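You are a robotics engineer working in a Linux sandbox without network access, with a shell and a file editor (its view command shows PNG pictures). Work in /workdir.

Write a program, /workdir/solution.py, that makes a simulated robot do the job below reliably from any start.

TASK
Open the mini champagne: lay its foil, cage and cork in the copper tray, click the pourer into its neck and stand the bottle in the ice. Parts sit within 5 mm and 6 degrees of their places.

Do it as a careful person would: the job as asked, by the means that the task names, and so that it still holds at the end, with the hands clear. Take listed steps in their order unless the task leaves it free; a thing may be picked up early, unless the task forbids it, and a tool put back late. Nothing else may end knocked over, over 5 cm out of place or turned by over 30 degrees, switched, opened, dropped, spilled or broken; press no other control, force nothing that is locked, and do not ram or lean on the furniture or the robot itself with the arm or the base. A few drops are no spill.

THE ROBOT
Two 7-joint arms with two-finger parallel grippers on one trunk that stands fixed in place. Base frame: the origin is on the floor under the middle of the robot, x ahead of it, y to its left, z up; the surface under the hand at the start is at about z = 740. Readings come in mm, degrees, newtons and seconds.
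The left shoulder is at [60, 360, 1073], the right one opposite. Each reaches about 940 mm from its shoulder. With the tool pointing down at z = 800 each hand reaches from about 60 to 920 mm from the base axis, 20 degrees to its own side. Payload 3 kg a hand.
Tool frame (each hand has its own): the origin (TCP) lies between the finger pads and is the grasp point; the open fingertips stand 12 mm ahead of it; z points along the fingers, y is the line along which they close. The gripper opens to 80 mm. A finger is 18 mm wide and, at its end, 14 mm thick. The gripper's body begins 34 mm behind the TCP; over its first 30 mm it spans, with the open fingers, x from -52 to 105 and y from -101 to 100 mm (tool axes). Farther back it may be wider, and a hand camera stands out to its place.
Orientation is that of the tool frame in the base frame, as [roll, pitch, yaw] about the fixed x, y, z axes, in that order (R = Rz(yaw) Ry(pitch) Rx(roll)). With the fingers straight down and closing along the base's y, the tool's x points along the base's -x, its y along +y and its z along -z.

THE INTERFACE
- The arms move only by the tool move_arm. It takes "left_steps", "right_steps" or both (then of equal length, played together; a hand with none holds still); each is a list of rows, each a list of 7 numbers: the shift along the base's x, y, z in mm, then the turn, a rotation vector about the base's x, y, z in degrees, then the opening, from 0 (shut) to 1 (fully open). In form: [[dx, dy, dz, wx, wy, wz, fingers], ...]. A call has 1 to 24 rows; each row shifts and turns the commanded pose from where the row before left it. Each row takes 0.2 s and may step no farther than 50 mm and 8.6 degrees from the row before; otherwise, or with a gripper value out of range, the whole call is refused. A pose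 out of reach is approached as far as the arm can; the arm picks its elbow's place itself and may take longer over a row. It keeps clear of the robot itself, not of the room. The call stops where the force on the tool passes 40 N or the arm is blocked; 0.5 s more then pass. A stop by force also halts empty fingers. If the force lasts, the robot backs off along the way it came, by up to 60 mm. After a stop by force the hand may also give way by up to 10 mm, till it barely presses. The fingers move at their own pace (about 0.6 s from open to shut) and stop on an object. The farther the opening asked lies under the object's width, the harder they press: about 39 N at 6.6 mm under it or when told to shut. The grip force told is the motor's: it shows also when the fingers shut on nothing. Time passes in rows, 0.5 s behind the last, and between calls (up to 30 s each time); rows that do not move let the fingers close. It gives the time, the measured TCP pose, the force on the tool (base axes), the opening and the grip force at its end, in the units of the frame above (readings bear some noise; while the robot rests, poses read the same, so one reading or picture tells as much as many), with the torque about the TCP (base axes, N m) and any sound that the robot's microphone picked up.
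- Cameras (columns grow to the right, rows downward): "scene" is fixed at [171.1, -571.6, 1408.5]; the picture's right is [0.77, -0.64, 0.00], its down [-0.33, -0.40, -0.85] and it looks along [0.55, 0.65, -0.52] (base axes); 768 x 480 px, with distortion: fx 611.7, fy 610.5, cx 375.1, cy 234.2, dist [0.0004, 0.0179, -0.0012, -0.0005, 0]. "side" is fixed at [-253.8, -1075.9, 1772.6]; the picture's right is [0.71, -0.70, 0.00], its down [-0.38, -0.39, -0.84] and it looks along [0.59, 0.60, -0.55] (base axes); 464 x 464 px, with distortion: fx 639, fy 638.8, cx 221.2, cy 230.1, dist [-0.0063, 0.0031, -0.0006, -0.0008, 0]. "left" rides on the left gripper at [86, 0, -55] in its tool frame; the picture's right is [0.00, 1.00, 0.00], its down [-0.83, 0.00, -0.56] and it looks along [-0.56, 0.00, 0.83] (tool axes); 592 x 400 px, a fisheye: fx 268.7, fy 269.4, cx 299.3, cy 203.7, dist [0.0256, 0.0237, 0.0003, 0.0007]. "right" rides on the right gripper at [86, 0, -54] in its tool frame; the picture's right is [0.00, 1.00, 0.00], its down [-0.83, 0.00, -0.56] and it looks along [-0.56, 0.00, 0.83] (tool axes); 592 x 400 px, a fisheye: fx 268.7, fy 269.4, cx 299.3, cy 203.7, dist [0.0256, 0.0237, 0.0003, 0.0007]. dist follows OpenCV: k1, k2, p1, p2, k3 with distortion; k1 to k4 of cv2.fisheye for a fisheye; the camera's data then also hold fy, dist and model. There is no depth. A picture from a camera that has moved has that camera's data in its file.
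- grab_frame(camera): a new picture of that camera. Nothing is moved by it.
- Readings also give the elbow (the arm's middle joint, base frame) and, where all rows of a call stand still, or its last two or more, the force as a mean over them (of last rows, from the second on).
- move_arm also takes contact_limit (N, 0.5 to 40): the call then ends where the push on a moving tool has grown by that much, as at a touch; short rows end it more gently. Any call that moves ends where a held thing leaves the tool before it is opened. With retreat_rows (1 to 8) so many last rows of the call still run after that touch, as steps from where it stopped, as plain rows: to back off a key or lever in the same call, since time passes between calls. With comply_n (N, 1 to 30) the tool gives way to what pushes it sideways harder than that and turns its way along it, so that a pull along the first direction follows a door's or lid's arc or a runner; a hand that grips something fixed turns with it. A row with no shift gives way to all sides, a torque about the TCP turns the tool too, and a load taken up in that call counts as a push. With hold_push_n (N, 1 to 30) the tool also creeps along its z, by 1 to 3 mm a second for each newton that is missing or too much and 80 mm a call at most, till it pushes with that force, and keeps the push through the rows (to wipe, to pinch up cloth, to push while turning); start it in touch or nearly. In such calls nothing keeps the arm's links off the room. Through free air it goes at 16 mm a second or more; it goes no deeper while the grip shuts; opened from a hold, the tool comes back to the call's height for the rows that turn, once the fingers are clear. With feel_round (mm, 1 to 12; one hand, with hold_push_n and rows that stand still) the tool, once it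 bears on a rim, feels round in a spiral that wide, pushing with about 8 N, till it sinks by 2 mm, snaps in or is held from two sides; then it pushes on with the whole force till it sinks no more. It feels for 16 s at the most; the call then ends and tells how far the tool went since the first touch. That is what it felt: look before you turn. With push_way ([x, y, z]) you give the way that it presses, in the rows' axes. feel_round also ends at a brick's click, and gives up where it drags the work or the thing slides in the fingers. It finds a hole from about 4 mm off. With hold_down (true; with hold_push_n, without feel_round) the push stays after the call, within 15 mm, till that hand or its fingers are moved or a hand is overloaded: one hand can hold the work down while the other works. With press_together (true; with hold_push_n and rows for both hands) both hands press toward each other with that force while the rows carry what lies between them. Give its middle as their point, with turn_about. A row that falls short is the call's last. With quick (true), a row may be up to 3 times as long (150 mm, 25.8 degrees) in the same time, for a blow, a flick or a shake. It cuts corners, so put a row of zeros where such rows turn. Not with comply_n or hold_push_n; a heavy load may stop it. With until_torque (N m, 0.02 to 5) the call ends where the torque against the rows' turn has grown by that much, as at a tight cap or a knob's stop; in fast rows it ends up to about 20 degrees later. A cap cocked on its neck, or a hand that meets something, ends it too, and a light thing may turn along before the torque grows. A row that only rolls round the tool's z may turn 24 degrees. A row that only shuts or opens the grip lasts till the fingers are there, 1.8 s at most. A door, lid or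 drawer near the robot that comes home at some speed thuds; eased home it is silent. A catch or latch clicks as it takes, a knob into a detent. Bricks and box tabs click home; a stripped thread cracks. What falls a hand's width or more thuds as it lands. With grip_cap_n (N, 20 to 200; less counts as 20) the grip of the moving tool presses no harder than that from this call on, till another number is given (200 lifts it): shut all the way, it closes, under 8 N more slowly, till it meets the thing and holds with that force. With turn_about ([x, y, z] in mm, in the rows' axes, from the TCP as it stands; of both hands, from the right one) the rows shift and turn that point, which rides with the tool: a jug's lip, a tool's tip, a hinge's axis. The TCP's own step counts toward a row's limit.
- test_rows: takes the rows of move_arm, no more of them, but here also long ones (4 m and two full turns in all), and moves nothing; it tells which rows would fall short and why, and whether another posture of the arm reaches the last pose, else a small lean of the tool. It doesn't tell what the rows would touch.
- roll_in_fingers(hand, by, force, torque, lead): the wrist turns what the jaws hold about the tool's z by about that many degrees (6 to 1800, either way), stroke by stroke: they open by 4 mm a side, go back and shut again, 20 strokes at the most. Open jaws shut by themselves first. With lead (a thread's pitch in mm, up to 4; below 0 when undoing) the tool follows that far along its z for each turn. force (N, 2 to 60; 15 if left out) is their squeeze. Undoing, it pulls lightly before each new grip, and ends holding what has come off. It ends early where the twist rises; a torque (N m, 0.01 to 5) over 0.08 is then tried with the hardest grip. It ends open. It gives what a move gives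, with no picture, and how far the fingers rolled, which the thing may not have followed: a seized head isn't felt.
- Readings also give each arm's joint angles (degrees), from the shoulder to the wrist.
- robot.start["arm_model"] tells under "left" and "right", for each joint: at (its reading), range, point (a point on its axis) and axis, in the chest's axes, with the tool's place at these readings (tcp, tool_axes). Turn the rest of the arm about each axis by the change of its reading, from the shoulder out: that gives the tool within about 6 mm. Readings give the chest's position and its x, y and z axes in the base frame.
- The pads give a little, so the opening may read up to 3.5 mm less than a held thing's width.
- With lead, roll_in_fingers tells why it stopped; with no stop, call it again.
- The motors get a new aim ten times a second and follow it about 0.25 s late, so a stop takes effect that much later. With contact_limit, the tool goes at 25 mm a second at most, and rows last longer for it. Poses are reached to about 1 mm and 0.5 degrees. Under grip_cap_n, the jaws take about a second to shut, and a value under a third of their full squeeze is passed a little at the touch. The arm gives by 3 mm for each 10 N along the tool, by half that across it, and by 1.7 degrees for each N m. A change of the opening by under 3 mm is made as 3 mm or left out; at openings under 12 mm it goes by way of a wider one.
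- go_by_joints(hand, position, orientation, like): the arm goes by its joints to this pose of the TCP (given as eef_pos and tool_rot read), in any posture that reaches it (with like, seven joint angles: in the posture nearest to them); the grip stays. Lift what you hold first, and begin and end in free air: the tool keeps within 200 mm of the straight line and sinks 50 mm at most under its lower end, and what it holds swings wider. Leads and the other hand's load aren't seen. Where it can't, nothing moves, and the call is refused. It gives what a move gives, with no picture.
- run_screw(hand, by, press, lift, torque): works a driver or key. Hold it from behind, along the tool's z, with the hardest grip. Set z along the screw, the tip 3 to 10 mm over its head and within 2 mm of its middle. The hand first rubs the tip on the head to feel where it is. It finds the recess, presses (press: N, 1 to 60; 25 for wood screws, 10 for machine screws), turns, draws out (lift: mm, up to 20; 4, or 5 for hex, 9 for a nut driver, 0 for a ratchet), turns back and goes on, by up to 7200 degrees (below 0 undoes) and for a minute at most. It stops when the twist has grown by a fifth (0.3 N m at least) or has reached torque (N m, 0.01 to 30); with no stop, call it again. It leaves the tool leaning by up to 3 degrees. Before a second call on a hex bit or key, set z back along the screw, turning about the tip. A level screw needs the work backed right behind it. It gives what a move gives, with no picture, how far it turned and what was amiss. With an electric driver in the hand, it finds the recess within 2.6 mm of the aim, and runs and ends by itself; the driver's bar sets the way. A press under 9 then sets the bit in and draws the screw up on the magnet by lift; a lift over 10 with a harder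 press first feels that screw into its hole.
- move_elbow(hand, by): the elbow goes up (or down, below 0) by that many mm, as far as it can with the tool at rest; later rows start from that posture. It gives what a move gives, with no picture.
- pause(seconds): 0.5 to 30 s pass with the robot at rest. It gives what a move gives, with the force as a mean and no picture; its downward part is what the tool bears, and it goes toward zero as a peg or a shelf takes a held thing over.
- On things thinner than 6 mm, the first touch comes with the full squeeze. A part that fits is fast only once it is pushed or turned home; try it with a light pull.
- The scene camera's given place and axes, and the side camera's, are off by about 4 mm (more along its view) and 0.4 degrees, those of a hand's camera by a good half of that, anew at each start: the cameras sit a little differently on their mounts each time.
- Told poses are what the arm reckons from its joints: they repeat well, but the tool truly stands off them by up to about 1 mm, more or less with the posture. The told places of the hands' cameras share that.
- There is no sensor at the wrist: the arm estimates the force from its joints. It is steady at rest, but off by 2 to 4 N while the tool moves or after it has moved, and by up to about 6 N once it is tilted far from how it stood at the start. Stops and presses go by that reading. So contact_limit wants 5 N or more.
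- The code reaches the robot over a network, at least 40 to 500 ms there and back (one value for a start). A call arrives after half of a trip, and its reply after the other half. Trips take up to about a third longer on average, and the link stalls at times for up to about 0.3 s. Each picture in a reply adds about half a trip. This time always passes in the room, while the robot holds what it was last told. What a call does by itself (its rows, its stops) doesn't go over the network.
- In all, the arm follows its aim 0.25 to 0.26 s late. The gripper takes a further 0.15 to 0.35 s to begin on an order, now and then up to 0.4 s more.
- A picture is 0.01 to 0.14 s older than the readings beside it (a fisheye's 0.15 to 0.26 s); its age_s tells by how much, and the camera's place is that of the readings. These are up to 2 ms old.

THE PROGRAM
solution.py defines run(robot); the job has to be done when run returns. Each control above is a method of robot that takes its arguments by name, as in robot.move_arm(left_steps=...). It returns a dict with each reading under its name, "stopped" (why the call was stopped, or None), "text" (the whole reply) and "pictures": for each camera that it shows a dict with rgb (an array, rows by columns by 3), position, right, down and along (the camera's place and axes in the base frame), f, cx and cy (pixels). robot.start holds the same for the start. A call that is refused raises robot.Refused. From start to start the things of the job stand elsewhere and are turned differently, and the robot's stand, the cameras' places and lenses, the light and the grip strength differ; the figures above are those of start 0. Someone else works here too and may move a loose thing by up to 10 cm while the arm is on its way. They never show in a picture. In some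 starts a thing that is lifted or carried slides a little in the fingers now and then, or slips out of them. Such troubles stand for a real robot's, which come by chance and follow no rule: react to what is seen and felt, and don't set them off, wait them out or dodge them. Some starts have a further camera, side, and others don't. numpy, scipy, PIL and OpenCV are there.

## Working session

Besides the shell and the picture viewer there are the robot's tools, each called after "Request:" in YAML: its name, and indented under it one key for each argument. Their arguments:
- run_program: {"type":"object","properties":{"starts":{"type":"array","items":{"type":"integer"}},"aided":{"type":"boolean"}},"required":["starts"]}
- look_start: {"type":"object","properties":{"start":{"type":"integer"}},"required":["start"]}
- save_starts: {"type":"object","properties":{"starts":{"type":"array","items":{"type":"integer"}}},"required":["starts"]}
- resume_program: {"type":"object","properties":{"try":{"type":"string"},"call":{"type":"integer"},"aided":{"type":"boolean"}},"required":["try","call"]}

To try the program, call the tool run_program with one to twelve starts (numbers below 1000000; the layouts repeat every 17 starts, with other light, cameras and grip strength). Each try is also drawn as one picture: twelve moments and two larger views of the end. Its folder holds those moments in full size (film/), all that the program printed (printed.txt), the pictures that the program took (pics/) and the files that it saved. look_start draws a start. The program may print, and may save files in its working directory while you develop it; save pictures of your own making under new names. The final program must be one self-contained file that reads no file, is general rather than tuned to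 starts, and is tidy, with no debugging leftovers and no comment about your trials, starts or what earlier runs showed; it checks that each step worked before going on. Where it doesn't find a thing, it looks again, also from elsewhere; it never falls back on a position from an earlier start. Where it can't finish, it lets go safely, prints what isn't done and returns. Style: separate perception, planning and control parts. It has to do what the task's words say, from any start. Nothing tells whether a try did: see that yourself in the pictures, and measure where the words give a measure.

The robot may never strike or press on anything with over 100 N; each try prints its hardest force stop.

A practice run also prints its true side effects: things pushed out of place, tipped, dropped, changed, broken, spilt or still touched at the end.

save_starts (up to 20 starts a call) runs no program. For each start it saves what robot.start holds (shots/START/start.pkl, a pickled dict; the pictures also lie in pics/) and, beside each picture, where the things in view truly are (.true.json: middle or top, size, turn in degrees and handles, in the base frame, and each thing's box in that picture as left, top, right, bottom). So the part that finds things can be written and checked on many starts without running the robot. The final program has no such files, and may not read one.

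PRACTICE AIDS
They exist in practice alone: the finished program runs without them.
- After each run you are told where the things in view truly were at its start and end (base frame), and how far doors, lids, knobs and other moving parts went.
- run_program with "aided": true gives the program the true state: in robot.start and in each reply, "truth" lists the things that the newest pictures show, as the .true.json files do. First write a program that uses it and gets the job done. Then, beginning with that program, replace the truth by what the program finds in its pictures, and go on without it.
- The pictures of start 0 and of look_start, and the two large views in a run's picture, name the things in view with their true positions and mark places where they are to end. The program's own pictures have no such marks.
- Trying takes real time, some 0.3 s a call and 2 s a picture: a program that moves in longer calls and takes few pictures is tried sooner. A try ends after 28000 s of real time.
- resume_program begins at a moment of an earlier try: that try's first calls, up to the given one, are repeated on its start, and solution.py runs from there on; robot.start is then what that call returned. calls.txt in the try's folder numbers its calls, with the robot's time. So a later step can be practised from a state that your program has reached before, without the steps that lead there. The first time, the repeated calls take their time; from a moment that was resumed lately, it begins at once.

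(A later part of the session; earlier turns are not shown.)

Request:
run_program:
  starts: [110,112,113,114,116,117,119,120,121,122,125,128]
  aided: true

```text
start 110: the program ran to its end; ended at 395 s after 181 calls; force stops 0; side effects: none; picture: runs/040_start110/film.png
truly, at the start (base frame, mm): chiller tray middle [777.0, -132.0, 788.0], turned -87.0 degrees; mini champagne bottle middle [620.0, 41.0, 835.0], turned 2.0 degrees; gold foil middle [620.0, 41.0, 932.0], turned 2.0 degrees; copper pourer middle [585.0, -40.0, 777.0], turned -90.0 degrees
truly, at the end (base frame, mm): chiller tray middle [777.0, -132.0, 788.0], turned -87.0 degrees; mini champagne bottle middle [774.0, -78.0, 851.0], turned -89.0 degrees; gold foil middle [814.0, -169.0, 765.0], turned -21.0 degrees; wire cage middle [807.0, -227.0, 761.0], turned -88.0 degrees; small cork middle [746.0, -199.0, 761.0], turned 111.0 degrees; copper pourer middle [774.0, -78.0, 962.0], turned -178.0 degrees
The job is done.
calls 181 pictures 30 cpu 54s time 394s

start 112: the program ran to its end; ended at 637 s after 310 calls; force stops 0; side effects: none; picture: runs/040_start112/film.png
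truly, at the start (base frame, mm): chiller tray middle [733.0, -139.0, 788.0], turned -72.0 degrees; mini champagne bottle middle [714.0, 91.0, 835.0], turned 119.0 degrees; gold foil middle [714.0, 91.0, 932.0], turned 119.0 degrees; copper pourer middle [585.0, -40.0, 777.0], turned -90.0 degrees
truly, at the end (base frame, mm): chiller tray middle [733.0, -139.0, 788.0], turned -72.0 degrees; mini champagne bottle middle [717.0, -85.0, 851.0], turned 1.0 degrees; gold foil middle [781.0, -167.0, 765.0], turned 95.0 degrees; wire cage middle [786.0, -223.0, 761.0], turned -76.0 degrees; small cork middle [721.0, -211.0, 761.0], turned -28.0 degrees; copper pourer middle [717.0, -85.0, 962.0], turned 149.0 degrees
The job is done.
calls 310 pictures 55 cpu 72s time 637s

start 113: the program ran to its end; ended at 410 s after 188 calls; force stops 0; side effects: none; picture: runs/040_start113/film.png
truly, at the start (base frame, mm): chiller tray middle [766.0, -71.0, 788.0], turned -95.0 degrees; mini champagne bottle middle [669.0, 194.0, 835.0], turned -52.0 degrees; gold foil middle [669.0, 194.0, 932.0], turned -52.0 degrees; copper pourer middle [585.0, -40.0, 777.0], turned -90.0 degrees
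truly, at the end (base frame, mm): chiller tray middle [766.0, -71.0, 788.0], turned -95.0 degrees; mini champagne bottle middle [772.0, -14.0, 851.0], turned -95.0 degrees; gold foil middle [798.0, -114.0, 765.0], turned -85.0 degrees; wire cage middle [783.0, -167.0, 761.0], turned -113.0 degrees; small cork middle [724.0, -132.0, 761.0], turned -178.0 degrees; copper pourer middle [772.0, -14.0, 962.0], turned -126.0 degrees
Trying again, since the tray is out of sight.
The job is done.
calls 188 pictures 31 cpu 62s time 410s

start 114: the program ran to its end; ended at 579 s after 250 calls; force stops 0; side effects: none; picture: runs/040_start114/film.png
truly, at the start (base frame, mm): chiller tray middle [777.0, -208.0, 788.0], turned -3.0 degrees; mini champagne bottle middle [662.0, 100.0, 835.0], turned 125.0 degrees; gold foil middle [662.0, 100.0, 932.0], turned 125.0 degrees; copper pourer middle [635.0, -90.0, 777.0], turned -90.0 degrees
truly, at the end (base frame, mm): chiller tray middle [739.0, -216.0, 788.0], turned -3.0 degrees; mini champagne bottle middle [684.0, -213.0, 851.0], turned -7.0 degrees; gold foil middle [781.0, -183.0, 765.0], turned 108.0 degrees; wire cage middle [835.0, -195.0, 761.0], turned -8.0 degrees; small cork middle [803.0, -254.0, 761.0], turned 64.0 degrees; copper pourer middle [684.0, -213.0, 962.0], turned 154.0 degrees
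The job is done.
calls 250 pictures 41 cpu 91s time 579s

start 116: the program ran to its end; ended at 438 s after 231 calls; force stops 0; side effects: none; picture: runs/040_start116/film.png
truly, at the start (base frame, mm): chiller tray middle [798.0, -154.0, 788.0], turned -82.0 degrees; mini champagne bottle middle [730.0, 74.0, 835.0], turned -167.0 degrees; gold foil middle [730.0, 74.0, 932.0], turned -167.0 degrees; copper pourer middle [585.0, -40.0, 777.0], turned -90.0 degrees
truly, at the end (base frame, mm): chiller tray middle [798.0, -154.0, 788.0], turned -82.0 degrees; mini champagne bottle middle [792.0, -100.0, 851.0], turned -81.0 degrees; gold foil middle [838.0, -190.0, 765.0], turned 150.0 degrees; wire cage middle [835.0, -243.0, 761.0], turned -90.0 degrees; small cork middle [773.0, -223.0, 761.0], turned -58.0 degrees; copper pourer middle [792.0, -100.0, 962.0], turned 6.0 degrees
The job is done.
calls 231 pictures 39 cpu 59s time 438s

start 117: the program ran to its end; ended at 393 s after 174 calls; force stops 0; side effects: mini foil broken; picture: runs/040_start117/film.png
truly, at the start (base frame, mm): chiller tray middle [795.0, -60.0, 788.0], turned 107.0 degrees; mini champagne bottle middle [686.0, 188.0, 835.0], turned -129.0 degrees; gold foil middle [686.0, 188.0, 932.0], turned -129.0 degrees; copper pourer middle [585.0, -40.0, 777.0], turned -90.0 degrees
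truly, at the end (base frame, mm): chiller tray middle [795.0, -60.0, 788.0], turned 107.0 degrees; mini champagne bottle middle [810.0, -113.0, 851.0], turned 107.0 degrees; gold foil middle [749.0, -30.0, 765.0], turned -144.0 degrees; wire cage middle [743.0, 24.0, 761.0], turned 112.0 degrees; small cork middle [811.0, 13.0, 761.0], turned -52.0 degrees; copper pourer middle [810.0, -113.0, 962.0], turned 159.0 degrees
The job is done.
calls 174 pictures 29 cpu 53s time 392s

start 119: the program ran to its end; ended at 562 s after 244 calls; force stops 0; side effects: mini foil broken; picture: runs/040_start119/film.png
truly, at the start (base frame, mm): chiller tray middle [744.0, -154.0, 788.0], turned -72.0 degrees; mini champagne bottle middle [650.0, 150.0, 835.0], turned 150.0 degrees; gold foil middle [650.0, 150.0, 932.0], turned 150.0 degrees; copper pourer middle [585.0, -40.0, 777.0], turned -90.0 degrees
truly, at the end (base frame, mm): chiller tray middle [744.0, -154.0, 788.0], turned -72.0 degrees; mini champagne bottle middle [729.0, -103.0, 851.0], turned -73.0 degrees; gold foil middle [791.0, -180.0, 765.0], turned 131.0 degrees; wire cage middle [799.0, -234.0, 761.0], turned -76.0 degrees; small cork middle [733.0, -226.0, 761.0], turned 132.0 degrees; copper pourer middle [729.0, -103.0, 962.0], turned 44.0 degrees
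The job is done.
calls 244 pictures 42 cpu 64s time 561s

start 120: the program ran to its end; ended at 537 s after 255 calls; force stops 0; side effects: none; picture: runs/040_start120/film.png
truly, at the start (base frame, mm): chiller tray middle [824.0, -166.0, 788.0], turned -68.0 degrees; mini champagne bottle middle [768.0, 147.0, 835.0], turned 167.0 degrees; gold foil middle [768.0, 147.0, 932.0], turned 167.0 degrees; copper pourer middle [635.0, -90.0, 777.0], turned -90.0 degrees
truly, at the end (base frame, mm): chiller tray middle [824.0, -166.0, 788.0], turned -68.0 degrees; mini champagne bottle middle [804.0, -115.0, 851.0], turned -70.0 degrees; gold foil middle [871.0, -191.0, 765.0], turned 116.0 degrees; wire cage middle [884.0, -242.0, 761.0], turned -65.0 degrees; small cork middle [816.0, -240.0, 761.0], turned -54.0 degrees; copper pourer middle [804.0, -115.0, 962.0], turned 66.0 degrees
The job is done.
calls 255 pictures 46 cpu 66s time 537s

start 121: the program ran to its end; ended at 397 s after 177 calls; force stops 0; side effects: none; picture: runs/040_start121/film.png
truly, at the start (base frame, mm): chiller tray middle [766.0, -83.0, 788.0], turned -51.0 degrees; mini champagne bottle middle [604.0, 144.0, 835.0], turned 37.0 degrees; gold foil middle [604.0, 144.0, 932.0], turned 37.0 degrees; copper pourer middle [585.0, -40.0, 777.0], turned -90.0 degrees
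truly, at the end (base frame, mm): chiller tray middle [766.0, -83.0, 788.0], turned -51.0 degrees; mini champagne bottle middle [731.0, -42.0, 851.0], turned -52.0 degrees; gold foil middle [820.0, -92.0, 765.0], turned 3.0 degrees; wire cage middle [846.0, -140.0, 761.0], turned -54.0 degrees; small cork middle [781.0, -155.0, 761.0], turned 115.0 degrees; copper pourer middle [731.0, -42.0, 962.0], turned -172.0 degrees
The job is done.
calls 177 pictures 29 cpu 56s time 397s

start 122: the program ran to its end; ended at 206 s after 113 calls; force stops 0; side effects: none; picture: runs/040_start122/film.png
truly, at the start (base frame, mm): chiller tray middle [751.0, -59.0, 788.0], turned -176.0 degrees; mini champagne bottle middle [621.0, 134.0, 835.0], turned -165.0 degrees; gold foil middle [621.0, 134.0, 932.0], turned -165.0 degrees; copper pourer middle [585.0, -40.0, 777.0], turned -90.0 degrees
truly, at the end (base frame, mm): chiller tray middle [751.0, -61.0, 788.0], turned -175.0 degrees; mini champagne bottle middle [578.0, 135.0, 835.0], turned -165.0 degrees; gold foil middle [699.0, -355.0, 758.0], turned 170.0 degrees; wire cage middle [704.0, -330.0, 759.0], turned 162.0 degrees; small cork middle [578.0, 135.0, 931.0], turned -165.0 degrees; copper pourer middle [585.0, -40.0, 777.0], turned -90.0 degrees
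Trying again, since the foil met something on its way down.
Trying again, since the foil met something on its way down.
Trying again, since the foil met something on its way down.
Trying again, since the foil met something on its way down.
Trying again, since the foil met something on its way down.
Trying again, since the foil met something on its way down.
Trying again, since the foil met something on its way down.
Trying again, since the foil met something on its way down.
Trying again, since the foil met something on its way down.
Trying again, since the foil met something on its way down.
Stopped, since the foil does not get to its place. Not done: lay the foil in the tray; lay the cage in the tray; lay the cork in the tray; click the pourer into the neck; see that the parts are still in place; stand the bottle in the ice; check the finished tray; move the hands clear.
calls 113 pictures 18 cpu 28s time 206s

start 125: the program did not end by itself; ended at 285 s after 126 calls; force stops 0; side effects: mini is still touched; picture: runs/040_start125/film.png
truly, at the start (base frame, mm): chiller tray middle [784.0, -140.0, 788.0], turned -111.0 degrees; mini champagne bottle middle [729.0, 165.0, 835.0], turned -103.0 degrees; gold foil middle [729.0, 165.0, 932.0], turned -103.0 degrees; copper pourer middle [635.0, -90.0, 777.0], turned -90.0 degrees
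truly, at the end (base frame, mm): chiller tray middle [784.0, -140.0, 788.0], turned -111.0 degrees; mini champagne bottle middle [629.0, 84.0, 836.0], turned -113.0 degrees; gold foil middle [801.0, -191.0, 765.0], turned -142.0 degrees; wire cage middle [774.0, -238.0, 761.0], turned -119.0 degrees; small cork middle [728.0, -189.0, 761.0], turned 22.0 degrees; copper pourer middle [635.0, -90.0, 777.0], turned -90.0 degrees; bottle leaflet middle [1072.0, -130.0, 873.0], turned -76.0 degrees

start 128: the program ran to its end; ended at 414 s after 225 calls; force stops 0; side effects: none; picture: runs/040_start128/film.png
truly, at the start (base frame, mm): chiller tray middle [798.0, -129.0, 788.0], turned -9.0 degrees; mini champagne bottle middle [761.0, 172.0, 835.0], turned -91.0 degrees; gold foil middle [761.0, 172.0, 932.0], turned -91.0 degrees; copper pourer middle [635.0, 10.0, 777.0], turned -90.0 degrees
truly, at the end (base frame, mm): chiller tray middle [757.0, -144.0, 788.0], turned -30.0 degrees; mini champagne bottle middle [700.0, -401.0, 835.0], turned -50.0 degrees; gold foil middle [808.0, -133.0, 765.0], turned -124.0 degrees; wire cage middle [853.0, -169.0, 761.0], turned -32.0 degrees; small cork middle [797.0, -207.0, 761.0], turned -117.0 degrees; copper pourer middle [700.0, -401.0, 946.0], turned -40.0 degrees
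Trying again, since the tray is out of sight.
Trying again, since the tray is out of sight.
Trying again, since the tray is out of sight.
Trying again, since the tray is out of sight.
Trying again, since the tray is out of sight.
Trying again, since the tray is out of sight.
Trying again, since the tray is out of sight.
Trying again, since the tray is out of sight.
Trying again, since the tray is out of sight.
Trying again, since the tray is out of sight.
Stopped, since the bottle does not get to its place. Not done: stand the bottle in the ice; check the finished tray; move the hands clear.
calls 225 pictures 39 cpu 75s time 414s
```

```bash
cd /workdir; ls; wc -l src/*; cat lg.sh; ls -d tries/040* 2>/dev/null || ls -d */040* 
```

```text
build.sh
dev
lg.sh
mont.py
pics
runs
shots
solution.py
src
start0
tools_list.py
view
   126 src/a_base.py
   183 src/b_kit.py
   580 src/c_see.py
   669 src/d_plan.py
   181 src/e_control.py
   336 src/f_job.py
  2075 total
#!/bin/bash
# lg.sh RUN [from_line] : condensed log without plain moves
f=$(ls -d /workdir/runs/$1* | head -1)/log.txt
tail -n +${2:-1} $f | grep -v "picture\|journey \[\|delivery [0-9]" | grep -v "^  #.*\] *$" | grep -v "^  #.*dq[0-9] *$" | sed 's/ z\[[^]]*\]//; s/array//g; s/; the commanded pose.*one//; s/ q\[[^]]*\]//; s/(.\..s)$//; s/the force on the tool changed by as much as was asked/touch/; s/  */ /g' | cut -c1-170
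runs/040_start110
runs/040_start112
runs/040_start113
runs/040_start114
runs/040_start116
runs/040_start117
runs/040_start119
runs/040_start120
runs/040_start121
runs/040_start122
runs/040_start125
runs/040_start128
```

```bash
cd /workdir; cat src/a_base.py src/b_kit.py
```

```text
"""Opens a mini champagne: foil, cage and cork go to their places in the tray, the pourer is
clicked into the neck, and the bottle is stood in the ice.

Lengths are in mm, angles in degrees, forces in newtons; places are in the robot's base frame.
"""
from collections import Counter
from contextlib import suppress
from copy import copy
from dataclasses import dataclass, replace
from functools import cache
from itertools import islice, product

import cv2
import numpy as np
from scipy.ndimage import binary_closing, binary_fill_holes, distance_transform_edt, gaussian_filter1d
from scipy.spatial.transform import Rotation

# ======================================================================================
# Geometry
# ======================================================================================

EX, EY, UP = np.eye(3)


def unit(v):
    return v / np.maximum(np.linalg.norm(v, axis=-1, keepdims=True), 1e-9)


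def wrap(angle):
    return (angle + 180) % 360 - 180


def turn(vector):
    """Rotation matrices of rotation vectors."""
    vector = np.asarray(vector, float)
    flat = Rotation.from_rotvec(vector.reshape(-1, 3), degrees=True).as_matrix()
    return flat.reshape(vector.shape + (3,))


def turn_of(matrix):
    """Rotation vectors of rotation matrices."""
    return Rotation.from_matrix(matrix.reshape(-1, 3, 3)).as_rotvec(degrees=True).reshape(matrix.shape[:-1])


def about(axis, angle):
    return turn(np.multiply.outer(angle, axis))


def bearing(v):
    return np.degrees(np.arctan2(v[..., 1], v[..., 0]))


def towards(angle):
    return about(UP, angle)[..., 0]


def angle_between(a, b):
    return np.degrees(np.arccos(np.clip(np.sum(a * b, -1), -1, 1)))


def level_distance(a, b):
    return np.linalg.norm((np.asarray(a) - b)[..., :2], axis=-1)


def lattice(*axes):
    """All combinations of the values given for each axis, one to a row."""
    return np.stack(np.meshgrid(*axes, indexing='ij'), -1).reshape(-1, len(axes)).astype(float)


class Pose:
    """A place with axes (the columns of `axes`), or a stack of them."""

    def __init__(self, at=(0, 0, 0), axes=np.eye(3)):
        at, axes = np.asarray(at, float), np.asarray(axes, float)
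        stack = np.broadcast_shapes(at.shape[:-1], axes.shape[:-2])
        self.at = np.broadcast_to(at, stack + (3,))
        self.axes = np.broadcast_to(axes, stack + (3, 3))

    def __getitem__(self, index):
        return Pose(self.at[index], self.axes[index])

    def __len__(self):
        return len(self.at)

    def __matmul__(self, other):
        return Pose(self.at + (self.axes @ other.at[..., None])[..., 0], self.axes @ other.axes)

    def inverse(self):
        back = np.swapaxes(self.axes, -1, -2)
        return Pose(-(back @ self.at[..., None])[..., 0], back)

    def shifted(self, by):
        return Pose(self.at + by, self.axes)

    def place(self, points):
        """Rows of local points in the outer frame."""
        return points @ np.swapaxes(self.axes, -1, -2) + self.at[..., None, :]

    def local(self, points):
        """Outer points in this (single) pose's frame."""
        return (points - self.at) @ self.axes

    def step_to(self, goal):
        """The shift and the rotation vector that lead to `goal`."""
        return goal.at - self.at, turn_of(goal.axes @ np.swapaxes(self.axes, -1, -2))

    def near(self, other, shift, angle):
        return all(np.linalg.norm(step) < limit for step, limit in zip(self.step_to(other), (shift, angle)))

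    def flat(self):
        return Pose(self.at.reshape(-1, 3), self.axes.reshape(-1, 3, 3))

    @property
    def z(self):
        return self.axes[..., 2]

    @property
    def yaw(self):
        return bearing(self.axes[..., 0])


def join(poses):
    """One stack of all these poses and stacks."""
    stacks = [pose.flat() for pose in poses]
    return Pose(np.concatenate([s.at for s in stacks]), np.concatenate([s.axes for s in stacks]))

# ======================================================================================
# Shapes of the kit and of the hand
# ======================================================================================

TABLE = 740.0


class Solid:
    """A slab with rounded corners: a box, cylinder, ring or ball, as its measures say."""

    def __init__(self, pose, half, corner=0.0, wall=0.0, pad=0.0):
        self.pose, self.half, self.corner, self.wall, self.pad = pose, np.asarray(half, float), corner, wall, pad

    def moved(self, pose):
        return Solid(pose @ self.pose, self.half, self.corner, self.wall, self.pad)

    def bounds(self):
        extent = np.abs(self.pose.axes) @ self.half + self.pad
        return self.pose.at - extent, self.pose.at + extent

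    def distance(self, points):
        out = np.abs(self.pose.local(points)) - self.half
        x, y, z = out[..., 0] + self.corner, out[..., 1] + self.corner, out[..., 2]
        side = np.hypot(np.maximum(x, 0), np.maximum(y, 0)) + np.minimum(np.maximum(x, y), 0) - self.corner
        if self.wall:
            side = np.maximum(side, -side - self.wall)
        return np.hypot(np.maximum(side, 0), np.maximum(z, 0)) + np.minimum(np.maximum(side, z), 0) - self.pad

    def entry(self, eye, rays):
        """How far each ray from `eye` goes before it meets the solid's outer surface."""
        eye, rays, half = self.pose.local(eye), rays @ self.pose.axes + 1e-9, self.half + self.pad
        ends = np.stack([(-half - eye) / rays, (half - eye) / rays])
        near, far = ends.min(0).max(-1), ends.max(0).min(-1)
        if self.corner + self.pad == half[0]:
            curved = np.array([1, 1, self.pad > 0])
            a, b = (rays * rays) @ curved, (rays * eye) @ curved
            root = np.sqrt(np.maximum(b * b - a * ((eye * eye) @ curved - half[0] ** 2), 0))
            near, far = np.maximum(near, (-b - root) / a), np.minimum(far, (-b + root) / a)
        return np.where((near < far) & (near > 0), near, np.inf)

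    def skin(self, spacing):
        """Points on the surface of a box or cylinder."""
        points = lattice(*[np.linspace(-h, h, int(np.ceil(2 * h / spacing)) + 1) for h in self.half])
        points = points[np.any(np.abs(points) > self.half - 1e-6, axis=1)]
        if self.corner:
            points[:, :2] *= (self.corner / np.maximum(level_distance(points, 0), self.corner))[:, None]
        return self.pose.place(points)


def box(low, high):
    low, high = np.array(low, float), np.array(high, float)
    return Solid(Pose((low + high) / 2), (high - low) / 2)


def drum(radius, low, high, wall=0.0, x=0.0):
    return Solid(Pose((x, 0, (low + high) / 2)), (radius, radius, (high - low) / 2), radius, wall)


def ball(centre, radius):
    return Solid(Pose(centre), (0, 0, 0), pad=radius)


class Round:
    """A turned shape. Its profile runs from the foot up: (height, radius, paint from there on).

    `tilts` are the angles of its axis off the vertical at which it can lie on its side.
    """

    def __init__(self, name, profile, tilts=(90,)):
        self.name, self.tilts = name, tilts
        self.heights, self.radii = np.array([row[:2] for row in profile], float).T
        self.paints = [row[2] for row in profile]
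        self.length, self.radius = self.heights[-1], self.radii.max()
        bands = zip(self.heights, self.heights[1:], self.radii, self.radii[1:])
        self.solids = [drum(max(r0, r1), h0, h1) for h0, h1, r0, r1 in bands if h1 > h0]

    def radius_at(self, height):
        return np.interp(height, self.heights, self.radii)

    def middle(self, pose):
        return pose.at + pose.z * self.length / 2

    def rise(self, axis):
        """How high the foot's centre is when the shape rests with its axis along `axis`."""
        up = np.asarray(axis)[..., 2:]
        return np.max(self.radii * np.sqrt(np.maximum(1 - up * up, 0)) - self.heights * up, axis=-1)

    def resting(self, middle, axes, ground):
        """The pose with these axes and its middle over `middle` that rests on the ground."""
        at = middle - axes[..., 2] * self.length / 2
        return Pose(at * (1, 1, 0) + np.multiply.outer(ground + self.rise(axes[..., 2]), UP), axes)


BOTTLE = Round('bottle', [(0, 23, 'glass'), (2, 26.3, 'glass'), (6, 28, 'glass'), (95, 28, 'glass'), (105, 26.5, 'glass'), (122, 21.5, 'dark'),
                          (132, 18.5, 'gold'), (150, 15, 'gold'), (173, 13, 'glass'), (181, 13.5, 'glass'),
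                          (186, 13.5, 'glass'), (190, 12.5, 'glass')])
FOIL = Round('foil', [(0, 17.7, 'red'), (3, 17.7, 'foil'), (40, 17.7, 'foil'), (42.5, 15.5, 'foil')])
CAGE = Round('cage', [(0, 15.5, None), (26, 14.8, 'gold'), (31.5, 14.8, 'gold'), (35, 11.8, 'gold')])
CORK = Round('cork', [(0, 8.7, 'cork'), (16, 8.7, 'cork'), (16, 11, 'cork'), (18, 12.4, 'cork'), (25, 13, 'cork'),
                      (31.5, 12.4, 'cork'), (34, 10.4, 'cork')], tilts=(76, 90))
POURER = Round('pourer', [(0, 8.2, 'dark'), (18, 8.2, 'dark'), (18, 13.5, 'copper'), (35, 13.5, 'copper'),
                          (40, 7.5, 'copper'), (57, 6.5, 'copper'), (68, 8, 'copper')])
STAND = Round('stand', [(0, 22, 'cork'), (21, 22, 'cork')])


class Tray:
    """The tray with its ice bucket; x runs from the bucket to the flat part."""
    name = 'tray'
    half, corner, rim, floor = np.array([130.0, 75.0]), 21.0, 20.0, 4.0
    bucket_x, bucket_radius, bucket_top = -55.0, 62.5, 96.0
    ice, well_radius, well_floor = 88.0, 30.0, 16.0
    weight_centre, bearing_radius = np.array([-28.0, 0, 0]), 85.0
    solids = [Solid(Pose((0, 0, rim / 2)), (*half, rim / 2), corner, wall=8),
              Solid(Pose((0, 0, 0)), (*half, floor / 2), corner),
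              drum(bucket_radius, 0, bucket_top, wall=bucket_radius - well_radius, x=bucket_x)]


class Leaflet:
    """The board with the instructions; it leans back, towards its +y, from its lower edge."""
    name = 'leaflet'
    half_width, slope = 210.0, about(EX, -30) @ UP
    solids = [Solid(Pose(153 * slope + 6 * EY, about(EX, -30)), (half_width, 8, 153)), box((-half_width, 0, 0), (half_width, 193, 12))]


TRAY, LEAFLET = Tray(), Leaflet()
PARTS = FOIL, CAGE, CORK
HEAD_DOWN = about(EX, 180)

# How high each part sits on its base, and where the leaflet puts each thing in the tray.
SEATS = {(FOIL, BOTTLE): 170, (CAGE, BOTTLE): 175, (CORK, BOTTLE): 174, (POURER, BOTTLE): 172, (POURER, STAND): 3}
IN_TRAY = {FOIL: Pose((40, 35, TRAY.floor)), CAGE: Pose((95, 25, TRAY.floor)),
           CORK: Pose((65, -35, TRAY.floor + CORK.length), HEAD_DOWN),
           BOTTLE: Pose((TRAY.bucket_x, 0, TRAY.well_floor))}

LABEL_EDGES, LABEL_HEIGHTS = (-165, -15), (32, 44, 56, 68)     # bearings round the bottle, and heights on it


@cache
def dressed(base, parts):
    """The outer shape of a thing with these parts on it."""
    if not parts:
        return base
    layers = [(base, 0)] + [(part, SEATS[part, base]) for part in parts]
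    bands = [(h0 + seat, h1 + seat, r0, r1, paint) for shape, seat in layers
             for h0, h1, r0, r1, paint in zip(shape.heights, shape.heights[1:], shape.radii, shape.radii[1:], shape.paints)
             if h1 > h0 and paint]
    levels, profile = np.unique([band[:2] for band in bands]), []
    for span in zip(levels, levels[1:]):
        radii, paint = max(((np.interp(span, band[:2], band[2:4]), band[4]) for band in bands if band[0] < np.mean(span) < band[1]),
                           key=lambda layer: layer[0].sum())
        if profile and abs(profile[-1][1] - radii[0]) < 0.01:
            profile.pop()
        elif profile and profile[-1][1] < radii[0]:
            profile[-1] = (*profile[-1][:2], paint)
        profile += [(span[0], radii[0], paint), (span[1], radii[1], paint)]
    return Round(base.name, profile)


FULL_OPENING = 80.0
CAMERA = Pose((86, 0, -55), about(EY, -34))
HAND_BODY = [box((-17, -101, -52), (17, 101, -34)), box((-25, -101, -72), (25, 101, -52)),
             box((-32, -101, -110), (32, 101, -72)), box((-28, -95, -150), (28, 95, -110)),
             box((-52, -16, -81), (-25, 16, -45)), drum(44, -207, -108),
             Solid(Pose((91, 0, -67), CAMERA.axes), (14, 13, 14)),
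             Solid(Pose((55, 0, -85), about(EY, -24)), (28, 5, 5))]


def fingers(width):
    return [box(*np.sort([(-9, side * (width / 2 + gap), z0), (9, side * (width / 2 + thick), z1)], axis=0))
            for side in (1, -1) for gap, thick, z0, z1 in ((0, 15, -12, 12), (6, 26, -34, -12))]


def hand_solids(tool, width):
    return [solid.moved(tool) for solid in HAND_BODY + fingers(width)]


def hand_frame(heading, tilt):
    """Tool axes that point down, tilted about the closing line towards `heading`.

    The camera is on the side away from `heading`: underneath for a positive tilt.
    """
    return about(UP, heading) @ about(EY, -np.asarray(tilt, float)) @ np.diag([-1.0, 1.0, -1.0])
```

```bash
cd /workdir; sed -n 1,300p src/c_see.py
```

```text
# ======================================================================================
# Perception
# ======================================================================================

PAINTS = ('copper', 'cork', 'gold', 'foil', 'red', 'ice', 'glass', 'dark', 'light', 'busy', 'label')
LENS_FIELD = 60.0       # half the angle of the lens's picture circle
RING = towards(np.arange(0.0, 360.0, 7.5))
HEADINGS = np.arange(0.0, 360.0, 10.0)
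CELL = 10.0
AREA_X, AREA_Y = np.arange(150, 1100, CELL), np.arange(-700, 550, CELL)
AREA = lattice(AREA_X, AREA_Y, [TABLE])      # the part of the table's plane that the arms could reach


def ramp(value, zero, one):
    return np.clip((value - zero) / (one - zero), 0, 1)


def blurred(image, sigma):
    return cv2.GaussianBlur(image, (0, 0), sigma)


def sort_colours(image):
    """How well each pixel of a white-balanced picture matches each paint."""
    hue, saturation, value = cv2.split(cv2.cvtColor(blurred(image, 0.7), cv2.COLOR_RGB2HSV))

    def tint(middle, width, least):
        return ramp(np.abs(wrap(hue - middle)), 1.25 * width, 0.75 * width) * ramp(saturation, 0.6 * least, 1.2 * least)

    level = np.log(value + 0.02)
    dark = ramp(level, np.log(0.45), np.log(0.17))
    busy = ramp(blurred(np.abs(level - blurred(level, 2)), 4), 0.012, 0.035)
    label = tint(38, 16, 0.12) * ramp(saturation, 0.45, 0.35) * (1 - dark)
    cork = tint(28, 7, 0.32)
    gold = np.maximum(tint(44, 9, 0.3), 0.5 * cork)     # where gold mirrors copper it looks like cork
    foil = np.maximum(gold, tint(31, 11, 0.36))
    glass = np.maximum(tint(120, 45, 0.09), 0.7 * dark)
    return np.dstack([tint(11, 10, 0.24), cork, gold, foil, tint(356, 10, 0.45), tint(208, 18, 0.1) * (1 - dark), glass, dark,
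                      ramp(level, np.log(0.35), np.log(0.9)), busy, label])


class View:
    """A picture from a hand's fisheye camera. `blockers` are the solids that may hide things in it."""

    def __init__(self, picture, mount_error=Pose(), blockers=()):
        axes = np.array([picture[key] for key in ('right', 'down', 'along')], float).T
        self.pose = Pose(picture['position'], Rotation.from_matrix(axes).as_matrix()) @ mount_error
        self.eye = self.pose.at
        self.focal = np.array([picture['f'], picture['fy']])
        self.centre = np.array([picture['cx'], picture['cy']])
        self.angles = np.linspace(0, np.pi, 1000)
        self.spans = self.angles * np.polyval([*picture['dist'][3::-1], 1], np.minimum(self.angles, 1.3) ** 2)
        image = np.asarray(picture['rgb'], np.float32) / 255
        self.size = np.array(image.shape[1::-1])
        middling = image[::4, ::4][np.abs(image[::4, ::4].mean(-1) - 0.55) < 0.33]
        self.image = image / np.median(middling / middling.mean(-1, keepdims=True), axis=0)
        self.paints = sort_colours(self.image)
        # One ray for each block of 4 x 4 pixels, and how far the camera sees along it.
        blocks = (np.dstack(np.meshgrid(*[np.arange(1.5, n + 1, 4) for n in self.size], indexing='ij')) - self.centre) / self.focal
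        angle = np.interp(np.linalg.norm(blocks, axis=-1, keepdims=True), self.spans, self.angles)
        self.rays = np.dstack([unit(blocks) * np.sin(angle), np.cos(angle)]) @ self.pose.axes.T
        self.sight = np.where(np.degrees(angle[..., 0]) < LENS_FIELD, np.inf, 0)
        self.sight = self.behind(blockers).sight

    def behind(self, solids, blank=False):
        """This view with more solids in the way; with `blank`, their pixels show nothing at any distance."""
        view = copy(self)
        view.sight = self.sight.copy()
        for solid in solids:
            way, size = solid.pose.at - self.eye, np.linalg.norm(solid.half) + solid.pad
            aimed = (self.rays @ way > np.sqrt(max(way @ way - size * size, 0))) | (way @ way < size * size)
            entry = solid.entry(self.eye, self.rays[aimed])
            view.sight[aimed] = np.minimum(view.sight[aimed], np.where(blank & np.isfinite(entry), 0, entry))
        return view

    def project(self, points):
        local = self.pose.local(points)
        off = np.hypot(local[..., 0], local[..., 1]) + 1e-9
        span = np.interp(np.arctan2(off, local[..., 2]), self.angles, self.spans)
        return local[..., :2] * (span / off)[..., None] * self.focal + self.centre

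    def index(self, pixels):
        return np.moveaxis(np.clip(np.rint(pixels), 0, self.size - 1).astype(int), -1, 0)

    def shows(self, points, pixels):
        u, v = self.index(pixels)
        inside = (np.minimum(u, v) > 2) & (u < self.size[0] - 3) & (v < self.size[1] - 3)
        return inside & (np.linalg.norm(points - self.eye, axis=-1) < self.sight[u // 4, v // 4])

    def paint(self, pixels, paints):
        u, v = self.index(pixels)
        return self.paints[v, u, paints]

    def read(self, points, paints):
        """The match with the paints at these points (zero if hidden), and which points are in sight."""
        pixels = self.project(points)
        shown = self.shows(points, pixels)
        return self.paint(pixels, paints) * shown, shown

    def colours(self, pixels):
        return cv2.remap(self.image, pixels.astype(np.float32), None, cv2.INTER_LINEAR, borderMode=cv2.BORDER_REPLICATE)


class Appearance:
    """What a thing looks like.

    `probes` gives points that should show their paint (marked 1) and points that should not (0);
    `outline` gives points on its edges, with the edge's direction, the outward direction and the paint.
    """

    def match(self, poses, views):
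        """From 0 to 1: how well the views show the thing at each of these poses."""
        sums = np.zeros((2, len(poses), 2))
        for view in views:
            points, paints, wanted = self.probes(poses, view.eye)
            sums += np.array(view.read(points, paints)) @ np.stack([wanted / wanted.sum(), (1 - wanted) / (1 - wanted).sum()], 1)
        inside, outside = (sums[0] / np.maximum(sums[1], (0.5, 0.2))).T
        return inside - outside

    def share_shown(self, pose, view):
        points, paints, wanted = self.probes(pose[None], view.eye)
        return view.read(points, paints)[1][0, wanted > 0].mean()

    def search(self, poses, views, step, swing=0.0):
        """The best matching pose near any of the given ones, and its match."""
        poses = poses[np.argsort(-self.match(poses, views))[:12]]
        moves = lattice((0, -1, 1), (0, -1, 1), (0, -1, 1) if swing else (0,))
        for scale in (0.6, 0.4, 0.25, 0.15):
            pivots = poses.place(self.pivot[None])
            near = Pose(pivots + moves * (step, step, 0) * scale, about(UP, moves[:, 2] * swing * scale))
            near = near @ poses[:, None].shifted(-pivots)
            values = self.match(near.flat(), views).reshape(len(poses), -1)
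            poses = near[np.arange(len(poses)), values.argmax(1)]
        return poses[values.max(1).argmax()], values.max()

    def fit(self, pose, views, spread, frame=np.eye(3), blurs=(5, 2.5, 1.2, 0.8)):
        """The pose whose outline lies on the edges in the views, and the share of it that found an edge.

        `spread` tells how far the pose may be off, in shifts along and turns about the axes of `frame`.
        """
        pivot = pose.place(self.pivot[None])[0]
        stiffness, change = np.asarray(spread, float) ** -2, np.zeros(6)

        def posed(by):
            return Pose(pivot + by[..., :3] @ frame.T, turn(by[..., 3:] @ frame.T)) @ pose.shifted(-pivot)

        for blur in blurs:
            offsets = np.arange(-3 * blur - 4, 3 * blur + 4.1, 0.5)
            variants = posed(change + np.vstack([np.zeros(6), 0.1 * np.eye(6)]))
            slopes, strength = map(np.concatenate, zip(*[self.edges(variants, view, offsets, blur) for view in views]))
            step = np.zeros(6)
            for _ in range(12):
                weights = strength * np.exp(-0.5 * ((offsets - (slopes @ step)[:, None]) / blur) ** 2)
                mass = weights.sum(1)
                trust, aim = mass / (mass + 0.6), weights @ offsets / (mass + 1e-9)
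                pull = slopes.T * trust / (blur * blur * max(len(mass) / 60, 1))
                step = np.linalg.solve(pull @ slopes + np.diag(stiffness), pull @ aim - stiffness * change)
            change += step
        return posed(change), np.sum(mass > 0.3) / max(len(mass), 20)

    def edges(self, variants, view, offsets, blur):
        """For each outline point: how the variants move it, and the edge strength across it."""
        points, along, outward, paints = self.outline(variants[0], view.eye)
        places = variants[0].place(points)
        pixels = view.project(places)
        shown = view.shows(places, pixels)
        if not shown.any():
            return np.zeros((0, 6)), np.zeros((0, len(offsets)))
        points, along, outward, paints, pixels = (a[shown] for a in (points, along, outward, paints, pixels))
        ahead, aside = (view.project(variants[0].place(points + 0.2 * way)) - pixels for way in (along, outward))
        across = unit(ahead)[:, ::-1] * (1, -1)
        across *= np.sign(np.sum(across * aside, 1, keepdims=True))
        slopes = np.sum((view.project(variants[1:].place(points)) - pixels) * across, -1).T / 0.1
        profile = pixels[:, None] + offsets[:, None] * across[:, None]
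        contrast = np.linalg.norm(gaussian_filter1d(view.colours(profile), max(1.4, blur / 1.5), axis=1, order=1), axis=2)
        inner, outer = (view.paint(profile + side * across[:, None], paints[:, None]) for side in (-2.2, 2.2))
        strength = contrast * ramp(inner - outer, 0.05, 0.45)
        return slopes, (strength / (strength.max(1, keepdims=True) + 0.005)) ** 2


def spread_over(weights, count):
    """Flat indices of so many cells of a grid, spread over it as the weights say."""
    rows = np.cumsum(weights.sum(1) + 1e-9)
    rows = np.searchsorted(rows / rows[-1], (np.arange(count) + 0.5) / count)
    columns = np.cumsum(weights[rows] + 1e-9, axis=1)
    shares = (np.arange(1, count + 1) * 0.618) % 1
    return rows * weights.shape[1] + np.argmax(columns > shares[:, None] * columns[:, -1:], axis=1)


class RoundAppearance(Appearance):
    """A turned shape, of which only the part above the height `above` counts."""
    INSIDE, OUTSIDE = 48, 30

    def __init__(self, shape, above=0.0):
        self.shape, self.above = shape, above
        self.pivot = UP * (above + shape.length) / 2
        self.paints = np.array([PAINTS.index(paint) if paint else -1 for paint in shape.paints])

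    def paint_at(self, heights):
        return self.paints[np.searchsorted(self.shape.heights, heights) - 1]

    def solid_at(self, points, margin=0.0):
        radii = np.interp(points[..., 2], self.shape.heights, self.shape.radii, 0, 0)
        return (self.paint_at(points[..., 2]) >= 0) & (level_distance(points, 0) < radii - margin)

    @cache
    def marks_from(self, slant, distance):
        """Points on the shape and just beside it, with their paints, as seen from this far off its axis."""
        cell, reach = max(1.0, self.shape.length / 80), self.shape.length / 2 + self.shape.radius
        grid = [np.arange(-half, half, cell) for half in (1.2 * reach, 1.5 * self.shape.radius + 6, reach)]
        points = lattice(*grid).reshape(*map(len, grid), 3)[:, :, ::-1]
        points[..., :2] *= 1 - points[..., 2:] / distance
        points = points @ about(EY, slant).T + self.pivot
        solid = self.solid_at(points)
        covered = solid.any(-1)
        beyond, nearest = distance_transform_edt(~covered, return_indices=True)
        depth = solid.argmax(-1)[tuple(nearest)]
        marks = np.take_along_axis(points, depth[..., None, None], 2)[:, :, 0]
        heights = marks[tuple(nearest)][..., 2]
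        paints = self.paint_at(heights)
        # Shiny surfaces, and glass most of all, show their own colour only where they face the camera.
        facing = 1 / np.hypot(1, np.hypot(*np.gradient(blurred(depth.astype(float), 1))))
        telling = facing * np.where(np.isin(paints, [PAINTS.index('glass'), PAINTS.index('dark')]), 0.4, 1)
        zones = ((telling * (distance_transform_edt(covered) * cell > 2.5), self.INSIDE),
                 (np.abs(beyond * cell - 4.5) < cell, self.OUTSIDE))
        chosen = np.concatenate([spread_over(weights * (heights > self.above), count) for weights, count in zones])
        return marks.reshape(-1, 3)[chosen], paints.ravel()[chosen]

    def probes(self, poses, eye):
        sight = eye - poses.place(self.pivot[None])[:, 0]
        side = unit(np.cross(poses.z, sight))
        facing = Pose(poses.at, np.stack([np.cross(side, poses.z), side, poses.z], -1))
        slants = 10 * np.rint(angle_between(poses.z, unit(sight)) / 10)
        lengths = np.clip(np.rint(2 * np.linalg.norm(sight, axis=1) / self.shape.length) / 2, 1, 3)
        kinds, kind = np.unique(np.stack([slants, lengths * self.shape.length], 1), axis=0, return_inverse=True)
        marks, paints = map(np.array, zip(*[self.marks_from(*each) for each in kinds]))
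        return facing.place(marks[kind]), paints[kind], np.repeat([1.0, 0.0], (self.INSIDE, self.OUTSIDE))

    def outline(self, pose, eye):
        eye, shape = pose.local(eye), self.shape
        heights = np.concatenate([[0], shape.heights, [shape.length]])
        radii = np.concatenate([[0], shape.radii, [0]])
        paints = np.concatenate([self.paints[:1], self.paints[:-1], self.paints[-2:-1]])
        out, up = unit(np.stack([np.diff(heights), -np.diff(radii)], 1)).T
        limit = (out * radii[:-1] + up * (heights[:-1] - eye[2]))
        facing = np.outer(out, RING @ eye) > limit[:, None]
        edges = []
        for i in np.flatnonzero(paints >= 0):
            ends = [(radii[j], heights[j]) for j in (i, i + 1)]
            slant = np.subtract(*ends[::-1])
            if abs(limit[i]) < out[i] * np.hypot(*eye[:2]):
                spread = np.degrees(np.arccos(limit[i] / (out[i] * np.hypot(*eye[:2]))))
                count = int(np.linalg.norm(slant) // 2) + 1
                for way in towards(bearing(eye) + np.array([-spread, spread])):
                    for radius, height in ends[0] + np.outer((np.arange(count) + 0.5) / count, slant):
                        edges.append((way * radius + UP * height, unit(way * slant[0] + UP * slant[1]), way * out[i] + UP * up[i], paints[i]))
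            for (radius, height), other, sign in zip(ends, (i - 1, i + 1), (-1, 1)):
                if radius:
                    away = unit(sign * slant)
                    for way in RING[facing[i] & (~facing[other] | (paints[other] != paints[i]))][::2 if radius < 16 else 1]:
                        edges.append((way * radius + UP * height, np.cross(UP, way), way * away[0] + UP * away[1], paints[i]))
        points, along, outward, paints = map(np.array, zip(*edges))
        sights = points + unit(eye - points) * np.linspace(2, 1.2 * shape.length, 40)[:, None, None]
        keep = ~self.solid_at(sights, 0.3).any(0) & (points[:, 2] >= self.above)
        return points[keep], along[keep], outward[keep], paints[keep]


def edge(start, end, outward, paint, spacing):
    """Rows of point, direction, outward direction and paint along a straight edge."""
    start, end = np.array(start, float), np.array(end, float)
    count = max(int(np.linalg.norm(end - start) / spacing), 1)
    return [(start + (end - start) * (i + 0.5) / count, unit(end - start), np.array(outward, float), PAINTS.index(paint))
            for i in range(count)]


class EdgedAppearance(Appearance):
    """A thing whose edges are the same from wherever it is seen."""

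    def __init__(self, edges, pivot, margin, extra=()):
        self.edges_, self.pivot = tuple(map(np.array, zip(*edges))), np.array(pivot, float)
        self.marks = [(point + side * margin * outward, paint, side < 0)
                      for point, _, outward, paint in edges[::3] for side in (-1, 1)] + list(extra)

    def probes(self, poses, eye):
        points, paints, wanted = map(np.array, zip(*self.marks))
        return poses.place(points), paints, 1.0 * wanted

    def outline(self, pose, eye):
        return self.edges_


def pad_appearance(mount):
    """The dark pads of the fully open fingers, in the tool's frame."""
    edges = []
    for side in (1, -1):
        for start, end, outward in (((8.8, 42, 9.9), (8.8, 48.6, 9.9), UP), ((8.8, 49.6, 8.9), (8.8, 49.6, -3.6), EY),
                                    ((6.8, 48.6, -5.2), (-7.8, 48.6, -5.2), EY), ((-8.8, 47.6, -5.2), (-8.8, 41.5, -5.2), -UP)):
            edges += edge(*np.array([start, end, outward]) * (1, side, 1), 'dark', 0.8)
    return EdgedAppearance(edges, mount, 1.0)
```

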